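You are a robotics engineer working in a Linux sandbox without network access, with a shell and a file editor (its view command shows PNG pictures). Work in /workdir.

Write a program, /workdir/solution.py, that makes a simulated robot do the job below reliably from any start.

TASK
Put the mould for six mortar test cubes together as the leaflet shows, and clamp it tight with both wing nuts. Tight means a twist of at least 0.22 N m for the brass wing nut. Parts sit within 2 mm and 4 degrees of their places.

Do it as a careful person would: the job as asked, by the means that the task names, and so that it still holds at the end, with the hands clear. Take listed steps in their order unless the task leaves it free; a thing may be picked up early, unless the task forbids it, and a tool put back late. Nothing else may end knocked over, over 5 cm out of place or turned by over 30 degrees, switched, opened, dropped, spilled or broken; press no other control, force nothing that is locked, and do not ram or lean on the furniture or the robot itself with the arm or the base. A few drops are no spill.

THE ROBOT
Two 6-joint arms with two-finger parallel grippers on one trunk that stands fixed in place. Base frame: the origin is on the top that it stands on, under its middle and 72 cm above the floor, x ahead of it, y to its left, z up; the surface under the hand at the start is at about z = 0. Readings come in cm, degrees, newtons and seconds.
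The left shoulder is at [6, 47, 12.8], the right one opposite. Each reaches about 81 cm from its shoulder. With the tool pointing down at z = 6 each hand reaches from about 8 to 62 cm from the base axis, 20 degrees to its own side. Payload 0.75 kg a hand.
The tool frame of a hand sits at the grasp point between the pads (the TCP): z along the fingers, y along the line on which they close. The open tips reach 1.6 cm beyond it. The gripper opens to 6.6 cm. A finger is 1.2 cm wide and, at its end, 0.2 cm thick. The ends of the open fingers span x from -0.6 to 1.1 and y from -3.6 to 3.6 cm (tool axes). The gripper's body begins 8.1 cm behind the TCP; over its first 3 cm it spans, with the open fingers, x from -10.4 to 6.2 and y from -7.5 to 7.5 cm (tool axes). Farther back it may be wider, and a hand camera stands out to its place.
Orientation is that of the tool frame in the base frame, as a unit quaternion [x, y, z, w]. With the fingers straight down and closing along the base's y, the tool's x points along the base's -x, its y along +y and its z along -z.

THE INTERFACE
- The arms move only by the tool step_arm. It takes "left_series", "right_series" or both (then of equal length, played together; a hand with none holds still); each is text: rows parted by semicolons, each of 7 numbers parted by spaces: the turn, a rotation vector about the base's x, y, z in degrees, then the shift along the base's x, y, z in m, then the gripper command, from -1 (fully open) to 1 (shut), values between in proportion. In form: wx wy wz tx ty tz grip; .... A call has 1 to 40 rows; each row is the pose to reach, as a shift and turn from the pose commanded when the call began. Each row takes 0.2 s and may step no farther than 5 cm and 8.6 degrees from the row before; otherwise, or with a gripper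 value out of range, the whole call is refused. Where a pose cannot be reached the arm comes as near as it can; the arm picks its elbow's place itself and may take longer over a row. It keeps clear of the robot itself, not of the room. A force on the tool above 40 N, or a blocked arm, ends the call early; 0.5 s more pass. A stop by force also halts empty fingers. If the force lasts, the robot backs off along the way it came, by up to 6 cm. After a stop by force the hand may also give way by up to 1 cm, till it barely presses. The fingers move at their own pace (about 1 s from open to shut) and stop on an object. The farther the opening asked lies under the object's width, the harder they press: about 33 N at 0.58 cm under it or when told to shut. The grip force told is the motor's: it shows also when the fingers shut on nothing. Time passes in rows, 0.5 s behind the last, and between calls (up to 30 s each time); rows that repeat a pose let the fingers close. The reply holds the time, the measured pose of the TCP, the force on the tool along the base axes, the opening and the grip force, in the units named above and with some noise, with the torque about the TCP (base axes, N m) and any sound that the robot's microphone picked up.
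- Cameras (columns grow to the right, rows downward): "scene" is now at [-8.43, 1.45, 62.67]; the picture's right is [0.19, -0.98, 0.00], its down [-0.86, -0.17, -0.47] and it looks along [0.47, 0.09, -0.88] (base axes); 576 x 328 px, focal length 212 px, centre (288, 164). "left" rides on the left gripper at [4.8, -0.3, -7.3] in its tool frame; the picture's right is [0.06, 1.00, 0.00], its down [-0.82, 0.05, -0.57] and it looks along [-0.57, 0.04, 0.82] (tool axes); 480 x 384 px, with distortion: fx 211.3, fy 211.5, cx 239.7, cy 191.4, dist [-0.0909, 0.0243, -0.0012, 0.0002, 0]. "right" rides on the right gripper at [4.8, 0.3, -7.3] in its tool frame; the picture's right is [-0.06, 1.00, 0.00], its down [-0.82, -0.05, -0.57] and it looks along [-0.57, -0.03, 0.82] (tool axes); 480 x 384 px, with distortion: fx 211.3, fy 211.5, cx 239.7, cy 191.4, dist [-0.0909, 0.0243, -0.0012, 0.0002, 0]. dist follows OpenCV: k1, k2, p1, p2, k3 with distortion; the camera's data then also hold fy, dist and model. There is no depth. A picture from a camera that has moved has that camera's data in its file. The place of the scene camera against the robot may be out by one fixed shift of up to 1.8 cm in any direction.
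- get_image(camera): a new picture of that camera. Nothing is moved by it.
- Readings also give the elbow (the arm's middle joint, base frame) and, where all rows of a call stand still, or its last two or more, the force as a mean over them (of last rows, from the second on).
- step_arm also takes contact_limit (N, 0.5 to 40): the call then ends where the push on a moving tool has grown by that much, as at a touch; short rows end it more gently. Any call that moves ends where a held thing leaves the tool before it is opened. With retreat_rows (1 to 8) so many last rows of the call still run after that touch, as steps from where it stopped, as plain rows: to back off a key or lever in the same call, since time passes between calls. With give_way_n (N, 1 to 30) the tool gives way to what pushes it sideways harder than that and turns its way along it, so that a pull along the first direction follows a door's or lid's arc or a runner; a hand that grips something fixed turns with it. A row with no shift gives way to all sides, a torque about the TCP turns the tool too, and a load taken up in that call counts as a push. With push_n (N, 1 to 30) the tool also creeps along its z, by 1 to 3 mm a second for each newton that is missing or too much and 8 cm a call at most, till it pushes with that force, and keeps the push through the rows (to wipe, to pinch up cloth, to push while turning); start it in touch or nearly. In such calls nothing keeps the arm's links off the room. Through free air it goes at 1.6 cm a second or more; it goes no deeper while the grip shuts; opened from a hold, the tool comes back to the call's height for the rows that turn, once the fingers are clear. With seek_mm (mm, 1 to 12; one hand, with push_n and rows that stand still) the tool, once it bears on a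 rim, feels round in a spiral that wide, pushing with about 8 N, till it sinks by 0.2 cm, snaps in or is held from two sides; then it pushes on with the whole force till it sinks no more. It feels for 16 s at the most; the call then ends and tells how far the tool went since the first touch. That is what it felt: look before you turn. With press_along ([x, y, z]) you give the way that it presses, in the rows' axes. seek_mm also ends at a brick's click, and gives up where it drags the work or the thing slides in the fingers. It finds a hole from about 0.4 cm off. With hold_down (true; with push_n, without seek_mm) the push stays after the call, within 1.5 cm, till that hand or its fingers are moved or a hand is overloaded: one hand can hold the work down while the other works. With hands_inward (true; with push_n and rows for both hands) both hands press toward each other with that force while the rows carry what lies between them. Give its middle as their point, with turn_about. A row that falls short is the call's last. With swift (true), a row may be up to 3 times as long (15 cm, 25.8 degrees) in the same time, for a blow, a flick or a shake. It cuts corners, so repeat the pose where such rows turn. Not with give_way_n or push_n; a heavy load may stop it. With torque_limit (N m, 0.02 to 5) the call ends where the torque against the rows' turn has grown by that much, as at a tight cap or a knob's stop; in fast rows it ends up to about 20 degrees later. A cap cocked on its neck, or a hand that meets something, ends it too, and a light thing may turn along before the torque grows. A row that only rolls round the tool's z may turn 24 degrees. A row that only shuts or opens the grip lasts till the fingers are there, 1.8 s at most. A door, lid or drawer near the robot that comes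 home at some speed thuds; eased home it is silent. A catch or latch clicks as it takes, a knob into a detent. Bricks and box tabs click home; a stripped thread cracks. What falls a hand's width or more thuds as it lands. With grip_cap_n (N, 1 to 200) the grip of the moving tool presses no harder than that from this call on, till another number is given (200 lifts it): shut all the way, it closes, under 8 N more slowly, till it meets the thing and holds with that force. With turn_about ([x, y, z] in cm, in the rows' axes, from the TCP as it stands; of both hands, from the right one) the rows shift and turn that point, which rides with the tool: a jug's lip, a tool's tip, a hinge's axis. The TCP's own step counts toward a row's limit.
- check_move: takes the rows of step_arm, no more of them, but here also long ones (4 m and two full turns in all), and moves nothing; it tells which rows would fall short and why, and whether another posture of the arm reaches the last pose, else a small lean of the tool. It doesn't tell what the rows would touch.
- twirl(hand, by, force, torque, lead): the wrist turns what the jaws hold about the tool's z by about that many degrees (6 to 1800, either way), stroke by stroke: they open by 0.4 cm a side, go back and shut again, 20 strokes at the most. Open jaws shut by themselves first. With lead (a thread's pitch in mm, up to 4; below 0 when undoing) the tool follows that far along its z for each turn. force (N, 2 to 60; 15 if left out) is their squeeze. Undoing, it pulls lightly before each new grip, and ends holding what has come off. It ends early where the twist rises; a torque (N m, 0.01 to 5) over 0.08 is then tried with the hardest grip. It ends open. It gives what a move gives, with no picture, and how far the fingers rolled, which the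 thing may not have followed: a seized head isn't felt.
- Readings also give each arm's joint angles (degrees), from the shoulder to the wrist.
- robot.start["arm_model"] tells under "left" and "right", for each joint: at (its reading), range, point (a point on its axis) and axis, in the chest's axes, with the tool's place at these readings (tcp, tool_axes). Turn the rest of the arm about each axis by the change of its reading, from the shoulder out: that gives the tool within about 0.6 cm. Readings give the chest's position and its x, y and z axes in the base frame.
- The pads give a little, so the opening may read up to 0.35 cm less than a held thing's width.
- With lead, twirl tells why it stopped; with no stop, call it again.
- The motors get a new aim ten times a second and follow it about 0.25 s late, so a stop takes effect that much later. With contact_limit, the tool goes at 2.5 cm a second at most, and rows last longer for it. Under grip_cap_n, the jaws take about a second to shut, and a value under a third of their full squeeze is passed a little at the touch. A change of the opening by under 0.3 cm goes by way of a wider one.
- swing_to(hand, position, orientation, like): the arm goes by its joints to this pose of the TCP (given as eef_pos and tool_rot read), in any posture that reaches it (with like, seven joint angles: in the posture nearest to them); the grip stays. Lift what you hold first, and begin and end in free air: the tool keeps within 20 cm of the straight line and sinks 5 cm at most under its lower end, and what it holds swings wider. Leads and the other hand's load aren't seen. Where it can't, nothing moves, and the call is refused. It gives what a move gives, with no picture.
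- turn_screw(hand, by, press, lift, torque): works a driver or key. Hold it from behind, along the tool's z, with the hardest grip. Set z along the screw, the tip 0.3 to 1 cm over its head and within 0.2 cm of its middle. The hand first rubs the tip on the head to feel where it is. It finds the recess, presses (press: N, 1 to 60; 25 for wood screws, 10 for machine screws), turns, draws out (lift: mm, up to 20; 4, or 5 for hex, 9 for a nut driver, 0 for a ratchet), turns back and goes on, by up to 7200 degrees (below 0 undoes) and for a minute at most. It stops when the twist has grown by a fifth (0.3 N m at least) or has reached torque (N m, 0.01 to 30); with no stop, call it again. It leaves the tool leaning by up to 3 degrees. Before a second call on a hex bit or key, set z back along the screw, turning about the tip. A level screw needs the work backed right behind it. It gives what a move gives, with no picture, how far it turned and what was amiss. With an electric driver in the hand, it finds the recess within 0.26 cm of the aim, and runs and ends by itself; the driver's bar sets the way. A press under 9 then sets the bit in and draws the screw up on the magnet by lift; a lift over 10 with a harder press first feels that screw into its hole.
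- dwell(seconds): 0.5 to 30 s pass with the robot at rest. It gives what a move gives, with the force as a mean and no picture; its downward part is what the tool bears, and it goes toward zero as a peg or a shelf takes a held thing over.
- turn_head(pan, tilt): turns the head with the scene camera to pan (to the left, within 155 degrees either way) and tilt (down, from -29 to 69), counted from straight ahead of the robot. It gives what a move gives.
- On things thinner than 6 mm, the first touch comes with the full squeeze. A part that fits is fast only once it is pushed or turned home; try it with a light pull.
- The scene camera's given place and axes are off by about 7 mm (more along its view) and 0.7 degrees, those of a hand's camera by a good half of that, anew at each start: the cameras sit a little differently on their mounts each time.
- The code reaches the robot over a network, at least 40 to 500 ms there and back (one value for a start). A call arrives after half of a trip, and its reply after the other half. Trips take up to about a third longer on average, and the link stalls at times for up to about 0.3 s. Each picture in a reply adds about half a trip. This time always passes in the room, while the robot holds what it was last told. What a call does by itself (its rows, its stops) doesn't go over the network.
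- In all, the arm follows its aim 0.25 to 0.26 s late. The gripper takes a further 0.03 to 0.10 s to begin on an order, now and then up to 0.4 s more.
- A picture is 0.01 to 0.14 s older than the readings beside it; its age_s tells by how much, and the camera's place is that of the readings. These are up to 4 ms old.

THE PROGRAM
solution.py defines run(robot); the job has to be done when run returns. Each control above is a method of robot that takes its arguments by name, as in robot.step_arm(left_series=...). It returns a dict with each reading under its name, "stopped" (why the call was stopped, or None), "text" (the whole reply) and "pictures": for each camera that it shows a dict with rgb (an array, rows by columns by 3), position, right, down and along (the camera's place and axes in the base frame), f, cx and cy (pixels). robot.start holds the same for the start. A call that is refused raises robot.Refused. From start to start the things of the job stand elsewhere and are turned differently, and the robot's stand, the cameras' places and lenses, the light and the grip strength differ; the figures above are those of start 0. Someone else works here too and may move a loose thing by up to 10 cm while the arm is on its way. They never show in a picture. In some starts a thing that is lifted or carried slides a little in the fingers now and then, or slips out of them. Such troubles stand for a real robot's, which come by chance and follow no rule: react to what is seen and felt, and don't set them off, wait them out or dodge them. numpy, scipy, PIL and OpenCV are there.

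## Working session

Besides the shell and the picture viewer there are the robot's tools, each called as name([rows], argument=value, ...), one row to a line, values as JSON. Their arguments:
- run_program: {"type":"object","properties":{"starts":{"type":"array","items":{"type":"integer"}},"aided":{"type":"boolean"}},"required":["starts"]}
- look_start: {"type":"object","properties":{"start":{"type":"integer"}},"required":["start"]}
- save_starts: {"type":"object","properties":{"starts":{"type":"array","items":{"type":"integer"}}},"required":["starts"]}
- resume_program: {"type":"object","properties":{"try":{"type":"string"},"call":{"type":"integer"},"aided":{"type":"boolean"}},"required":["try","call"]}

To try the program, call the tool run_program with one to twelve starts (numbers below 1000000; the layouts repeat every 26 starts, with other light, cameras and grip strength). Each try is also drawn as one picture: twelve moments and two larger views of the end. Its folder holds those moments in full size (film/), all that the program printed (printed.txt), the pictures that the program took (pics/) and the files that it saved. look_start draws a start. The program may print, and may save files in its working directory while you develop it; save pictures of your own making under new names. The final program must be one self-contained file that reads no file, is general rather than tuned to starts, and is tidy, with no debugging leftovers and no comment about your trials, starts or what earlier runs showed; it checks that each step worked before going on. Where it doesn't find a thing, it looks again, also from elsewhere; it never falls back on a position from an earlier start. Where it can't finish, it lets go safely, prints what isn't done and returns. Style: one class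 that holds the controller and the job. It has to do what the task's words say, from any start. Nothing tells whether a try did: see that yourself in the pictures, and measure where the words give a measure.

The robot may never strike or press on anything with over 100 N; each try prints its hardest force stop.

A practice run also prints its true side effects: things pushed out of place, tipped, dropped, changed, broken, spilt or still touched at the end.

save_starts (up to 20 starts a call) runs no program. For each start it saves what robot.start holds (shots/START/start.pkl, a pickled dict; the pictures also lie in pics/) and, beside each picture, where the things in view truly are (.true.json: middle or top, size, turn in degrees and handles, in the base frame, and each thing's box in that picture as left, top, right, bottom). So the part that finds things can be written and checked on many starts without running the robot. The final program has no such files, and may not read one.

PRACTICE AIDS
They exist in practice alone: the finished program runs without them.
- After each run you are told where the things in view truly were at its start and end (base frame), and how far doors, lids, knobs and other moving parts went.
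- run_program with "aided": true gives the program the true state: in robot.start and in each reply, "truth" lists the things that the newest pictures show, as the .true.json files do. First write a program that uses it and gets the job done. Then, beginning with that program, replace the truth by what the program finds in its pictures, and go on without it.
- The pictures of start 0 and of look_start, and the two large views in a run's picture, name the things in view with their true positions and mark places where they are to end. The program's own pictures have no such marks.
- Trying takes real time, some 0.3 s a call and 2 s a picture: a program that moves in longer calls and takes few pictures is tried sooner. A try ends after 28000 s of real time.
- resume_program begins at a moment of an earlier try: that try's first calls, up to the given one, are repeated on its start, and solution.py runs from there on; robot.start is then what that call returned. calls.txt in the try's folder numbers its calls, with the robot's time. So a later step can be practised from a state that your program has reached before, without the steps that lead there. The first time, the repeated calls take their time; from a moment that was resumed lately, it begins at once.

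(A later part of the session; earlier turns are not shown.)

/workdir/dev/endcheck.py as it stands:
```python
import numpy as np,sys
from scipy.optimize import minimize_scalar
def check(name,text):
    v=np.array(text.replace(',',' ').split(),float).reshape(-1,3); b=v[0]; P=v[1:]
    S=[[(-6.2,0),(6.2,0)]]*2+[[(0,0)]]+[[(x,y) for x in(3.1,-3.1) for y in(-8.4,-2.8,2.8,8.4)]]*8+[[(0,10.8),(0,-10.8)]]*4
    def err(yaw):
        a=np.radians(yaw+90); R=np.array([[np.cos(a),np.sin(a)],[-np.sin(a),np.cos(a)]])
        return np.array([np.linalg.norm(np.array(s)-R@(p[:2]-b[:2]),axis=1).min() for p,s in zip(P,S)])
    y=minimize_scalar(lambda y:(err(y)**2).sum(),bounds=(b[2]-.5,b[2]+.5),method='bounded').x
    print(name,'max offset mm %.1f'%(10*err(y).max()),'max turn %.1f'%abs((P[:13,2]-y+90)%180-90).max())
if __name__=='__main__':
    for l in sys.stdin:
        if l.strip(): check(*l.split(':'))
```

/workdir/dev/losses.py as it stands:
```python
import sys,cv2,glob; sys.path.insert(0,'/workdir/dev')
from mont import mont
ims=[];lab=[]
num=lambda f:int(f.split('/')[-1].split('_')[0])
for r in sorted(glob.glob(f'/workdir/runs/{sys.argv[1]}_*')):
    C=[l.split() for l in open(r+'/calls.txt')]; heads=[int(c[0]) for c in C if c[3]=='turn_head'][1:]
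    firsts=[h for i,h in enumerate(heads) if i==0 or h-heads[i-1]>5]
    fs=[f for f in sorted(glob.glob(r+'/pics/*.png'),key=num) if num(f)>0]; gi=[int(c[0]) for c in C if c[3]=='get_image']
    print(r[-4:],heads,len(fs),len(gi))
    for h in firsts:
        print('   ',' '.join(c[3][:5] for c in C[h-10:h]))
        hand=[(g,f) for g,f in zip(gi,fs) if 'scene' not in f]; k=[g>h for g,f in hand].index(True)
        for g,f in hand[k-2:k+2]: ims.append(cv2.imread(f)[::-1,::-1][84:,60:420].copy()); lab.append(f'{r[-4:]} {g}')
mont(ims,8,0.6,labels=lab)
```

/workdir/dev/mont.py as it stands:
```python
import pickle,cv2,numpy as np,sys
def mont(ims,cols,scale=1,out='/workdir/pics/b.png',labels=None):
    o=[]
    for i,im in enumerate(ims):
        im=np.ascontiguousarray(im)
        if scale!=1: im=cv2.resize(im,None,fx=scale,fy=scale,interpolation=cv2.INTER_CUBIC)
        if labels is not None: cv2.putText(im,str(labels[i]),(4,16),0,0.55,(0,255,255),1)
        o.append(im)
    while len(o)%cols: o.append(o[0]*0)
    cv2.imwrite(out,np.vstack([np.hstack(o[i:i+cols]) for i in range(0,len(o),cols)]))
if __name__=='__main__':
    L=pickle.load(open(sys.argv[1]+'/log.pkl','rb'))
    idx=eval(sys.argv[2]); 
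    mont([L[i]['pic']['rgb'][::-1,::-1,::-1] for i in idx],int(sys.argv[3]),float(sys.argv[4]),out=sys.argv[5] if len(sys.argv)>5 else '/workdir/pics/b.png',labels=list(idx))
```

```bash
cd /workdir; cmp solution.py dev/final_c.py && echo same; python3 dev/endcheck.py <<'E'
31012: 26.2 -0.3 -81, 20.0 -1.2 -81, 32.3 0.7 99, 26.2 -0.3 -81, 27.9 8.5 -81, 28.8 3.0 -81, 29.6 -2.5 -81, 30.6 -8.1 -81, 21.8 7.5 -81, 22.6 2.0 -82, 23.5 -3.5 -81, 24.4 -9.1 -82, 27.8 -10.9 -81, 24.4 10.4 99, 27.8 -11.0 -29, 24.5 10.4 150
31013: 30.1 -1.1 -91, 23.8 -0.9 -91, 36.2 -1.1 89, 30.0 -1.0 -91, 33.3 7.3 -92, 33.2 1.7 -91, 33.0 -3.9 -91, 33.0 -9.5 -91, 27.2 7.4 -91, 27.0 1.8 -91, 26.9 -3.8 -91, 26.7 -9.4 -91, 30.2 9.7 88, 29.8 -11.9 -91, 29.8 -11.9 -42, 30.3 9.7 136
31014: 30.6 -0.2 -95, 36.8 -0.8 85, 24.5 0.3 -95, 30.6 -0.3 -95, 34.4 7.8 -96, 33.9 2.3 -95, 33.5 -3.3 -95, 33.0 -8.9 -95, 28.3 8.4 -96, 27.8 2.8 -95, 27.4 -2.8 -95, 26.8 -8.3 -95, 29.7 -11.0 -95, 31.5 10.6 85, 29.7 -11.0 -41, 31.6 10.5 135
31015: 29.6 -1.2 -97, 35.8 -1.9 83, 23.4 -0.4 -97, 29.6 -1.1 -97, 33.7 6.8 -97, 33.0 1.3 -97, 32.4 -4.3 -97, 31.7 -9.9 -97, 27.6 7.6 -97, 26.9 2.0 -97, 26.2 -3.5 -97, 25.6 -9.1 -97, 28.4 -11.8 -97, 30.8 9.6 83, 28.3 -11.9 -48, 30.8 9.6 127
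31016: 25.5 10.6 -85, 31.7 11.1 95, 19.3 10.0 -86, 25.5 10.6 -86, 27.9 19.2 -85, 28.4 13.6 -85, 28.8 8.0 -85, 29.3 2.5 -85, 21.8 18.7 -85, 22.1 13.1 -85, 22.6 7.5 -85, 23.1 1.9 -86, 26.4 -0.2 -86, 24.6 21.4 -85, 24.6 21.3 140, 26.4 -0.2 -36
31017: 26.9 0.9 -82, 33.1 1.7 98, 20.8 -0.1 -82, 26.9 0.8 -82, 28.7 9.6 -82, 29.6 4.0 -82, 30.4 -1.5 -82, 31.2 -7.0 -82, 22.6 8.7 -82, 23.5 3.1 -82, 24.2 -2.4 -82, 25.1 -7.9 -82, 25.4 11.6 98, 28.4 -9.8 -81, 25.4 11.5 146, 28.4 -9.8 -28
31018: 27.7 5.7 -86, 21.5 5.2 -86, 33.9 6.1 94, 27.7 5.7 -86, 30.3 14.3 -86, 30.7 8.7 -86, 31.1 3.1 -86, 31.5 -2.5 -86, 24.0 13.8 -85, 24.4 8.2 -86, 24.8 2.6 -86, 25.2 -3.0 -86, 28.5 -5.0 94, 26.9 16.4 94, 26.9 16.5 145, 28.5 -5.1 -41
31019: 20.7 -1.4 -90, 14.5 -1.4 -90, 26.9 -1.3 90, 20.7 -1.3 -90, 23.7 7.1 -90, 23.8 1.5 -90, 23.8 -4.1 -90, 23.8 -9.7 -90, 17.6 7.0 -89, 17.6 1.4 -90, 17.7 -4.2 -90, 17.6 -9.8 -90, 20.7 9.5 91, 20.7 -12.2 -90, 20.8 -12.2 142, 20.6 9.4 137
31020: 31.6 -0.7 -97, 25.4 0.1 -97, 37.8 -1.5 83, 31.6 -0.7 83, 35.8 7.2 -97, 35.1 1.7 -98, 34.4 -3.9 -97, 33.7 -9.4 -97, 29.7 8.0 -98, 28.9 2.5 -98, 28.2 -3.1 -98, 27.4 -8.6 -98, 33.0 10.1 82, 30.2 -11.5 -97, 30.2 -11.4 -51, 32.9 10.0 130
31021: 26.0 -0.3 -81, 19.9 -1.3 -81, 32.2 0.7 99, 26.0 -0.3 -80, 27.7 8.4 -81, 28.7 2.9 -81, 29.6 -2.5 -81, 30.5 -8.1 -81, 21.6 7.4 -81, 22.5 1.9 -81, 23.5 -3.5 -81, 24.4 -9.1 -81, 27.8 -11.0 -80, 24.2 10.4 100, 24.3 10.4 152, 27.8 -10.9 144
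31022: 25.5 10.5 -99, 19.4 11.5 -99, 31.6 9.5 81, 25.5 10.5 -99, 29.9 18.3 -99, 29.0 12.8 -99, 28.1 7.3 -99, 27.3 1.7 -99, 23.7 19.3 -99, 22.9 13.8 -99, 22.0 8.2 -99, 21.1 2.7 -99, 27.2 21.2 81, 23.7 -0.2 -99, 23.8 -0.2 -52, 27.2 21.2 127
31023: 30.4 0.2 -103, 36.5 -1.2 77, 24.4 1.5 -103, 30.4 0.1 -103, 35.3 7.6 -103, 34.1 2.2 -103, 32.8 -3.3 -103, 31.6 -8.7 -103, 29.3 9.0 -103, 28.0 3.5 -103, 26.8 -1.9 -103, 25.6 -7.4 -103, 32.7 10.8 77, 28.0 -10.4 -103, 32.8 10.7 121, 28.1 -10.3 130
E
python3 dev/losses.py 042 | cut -c1-200
```

```text
same
31012 max offset mm 1.3 max turn 1.0
31013 max offset mm 1.6 max turn 0.8
31014 max offset mm 1.5 max turn 1.1
31015 max offset mm 1.4 max turn 0.3
31016 max offset mm 0.9 max turn 0.7
31017 max offset mm 1.5 max turn 0.8
31018 max offset mm 1.3 max turn 0.8
31019 max offset mm 1.2 max turn 0.7
31020 max offset mm 1.1 max turn 0.6
31021 max offset mm 1.3 max turn 0.5
31022 max offset mm 1.0 max turn 0.1
31023 max offset mm 1.2 max turn 0.4
1012 [43, 47, 438, 441] 307 307
    step_ get_i step_ get_i step_ swing step_ step_ step_ turn_
    get_i step_ step_ get_i step_ step_ get_i step_ step_ turn_
1013 [] 277 277
1014 [] 271 271
1015 [] 260 260
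1016 [433, 436] 298 298
    check check step_ step_ get_i step_ step_ step_ step_ turn_
1017 [586, 589] 309 309
    step_ get_i get_i step_ step_ get_i step_ step_ step_ turn_
1018 [457, 460] 278 278
    step_ get_i step_ get_i step_ step_ swing step_ step_ turn_
1019 [372, 376] 281 281
    step_ get_i get_i step_ get_i step_ step_ step_ step_ turn_
1020 [43, 46, 495, 497, 547, 551] 318 318
    step_ get_i step_ get_i step_ swing step_ step_ step_ turn_
    step_ get_i step_ get_i step_ swing step_ step_ step_ turn_
    step_ step_ get_i step_ step_ get_i step_ step_ step_ turn_
1021 [111] 310 310
    step_ step_ get_i step_ get_i step_ step_ step_ step_ turn_
1022 [] 272 272
1023 [] 268 268
```

View /workdir/pics/b.png

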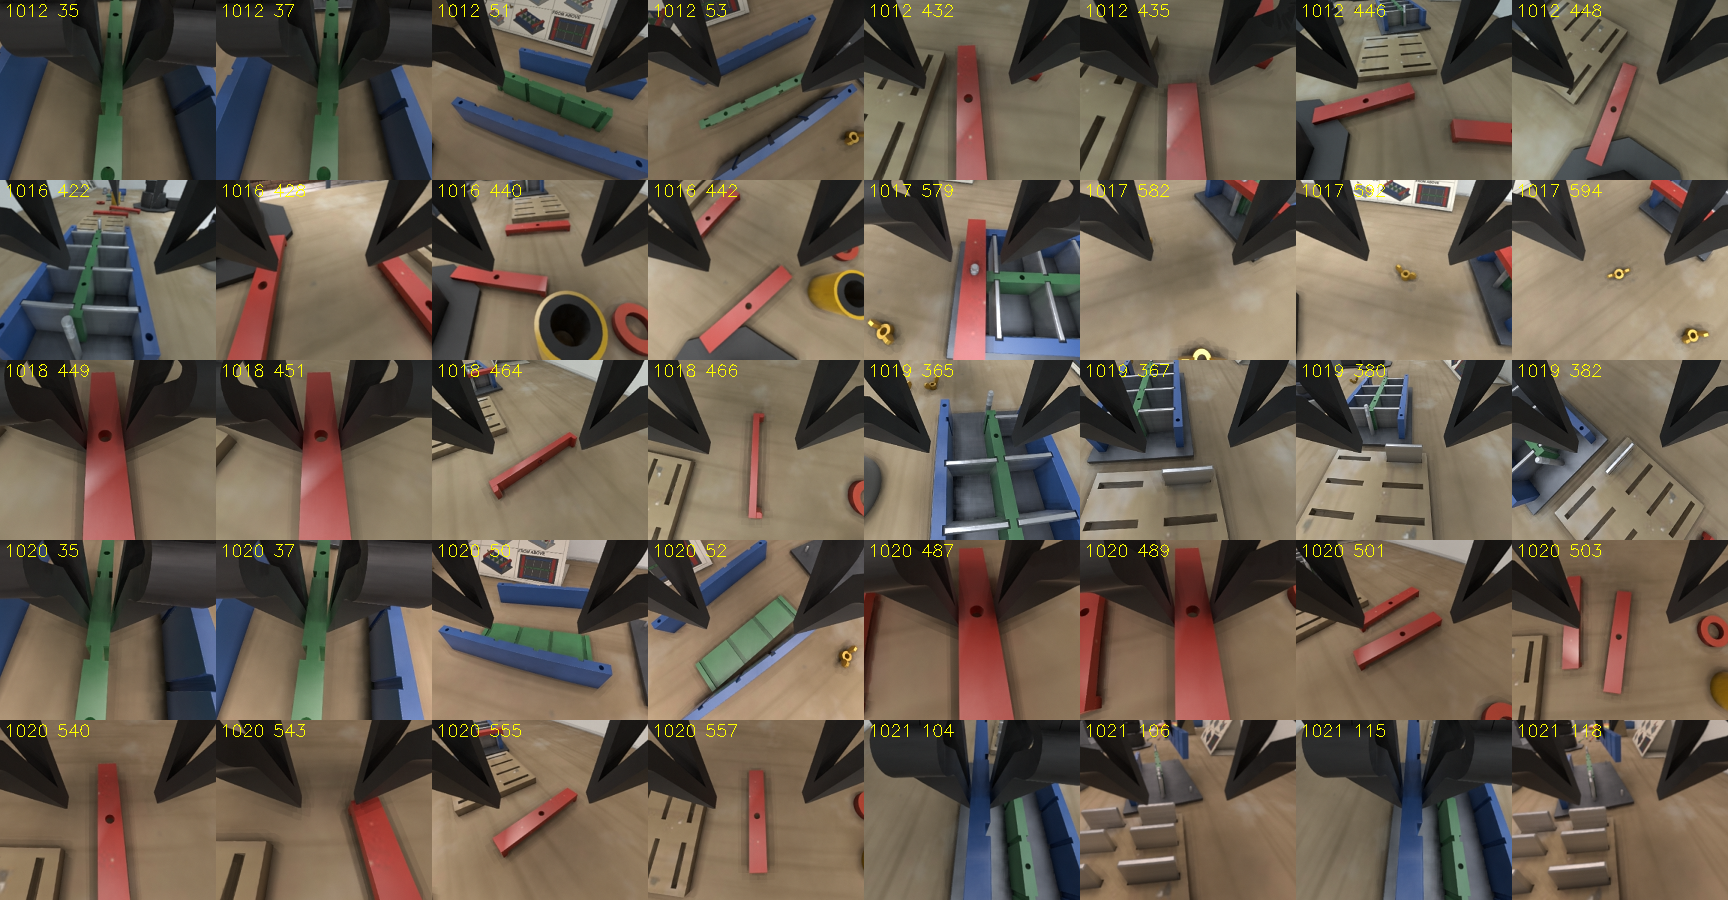

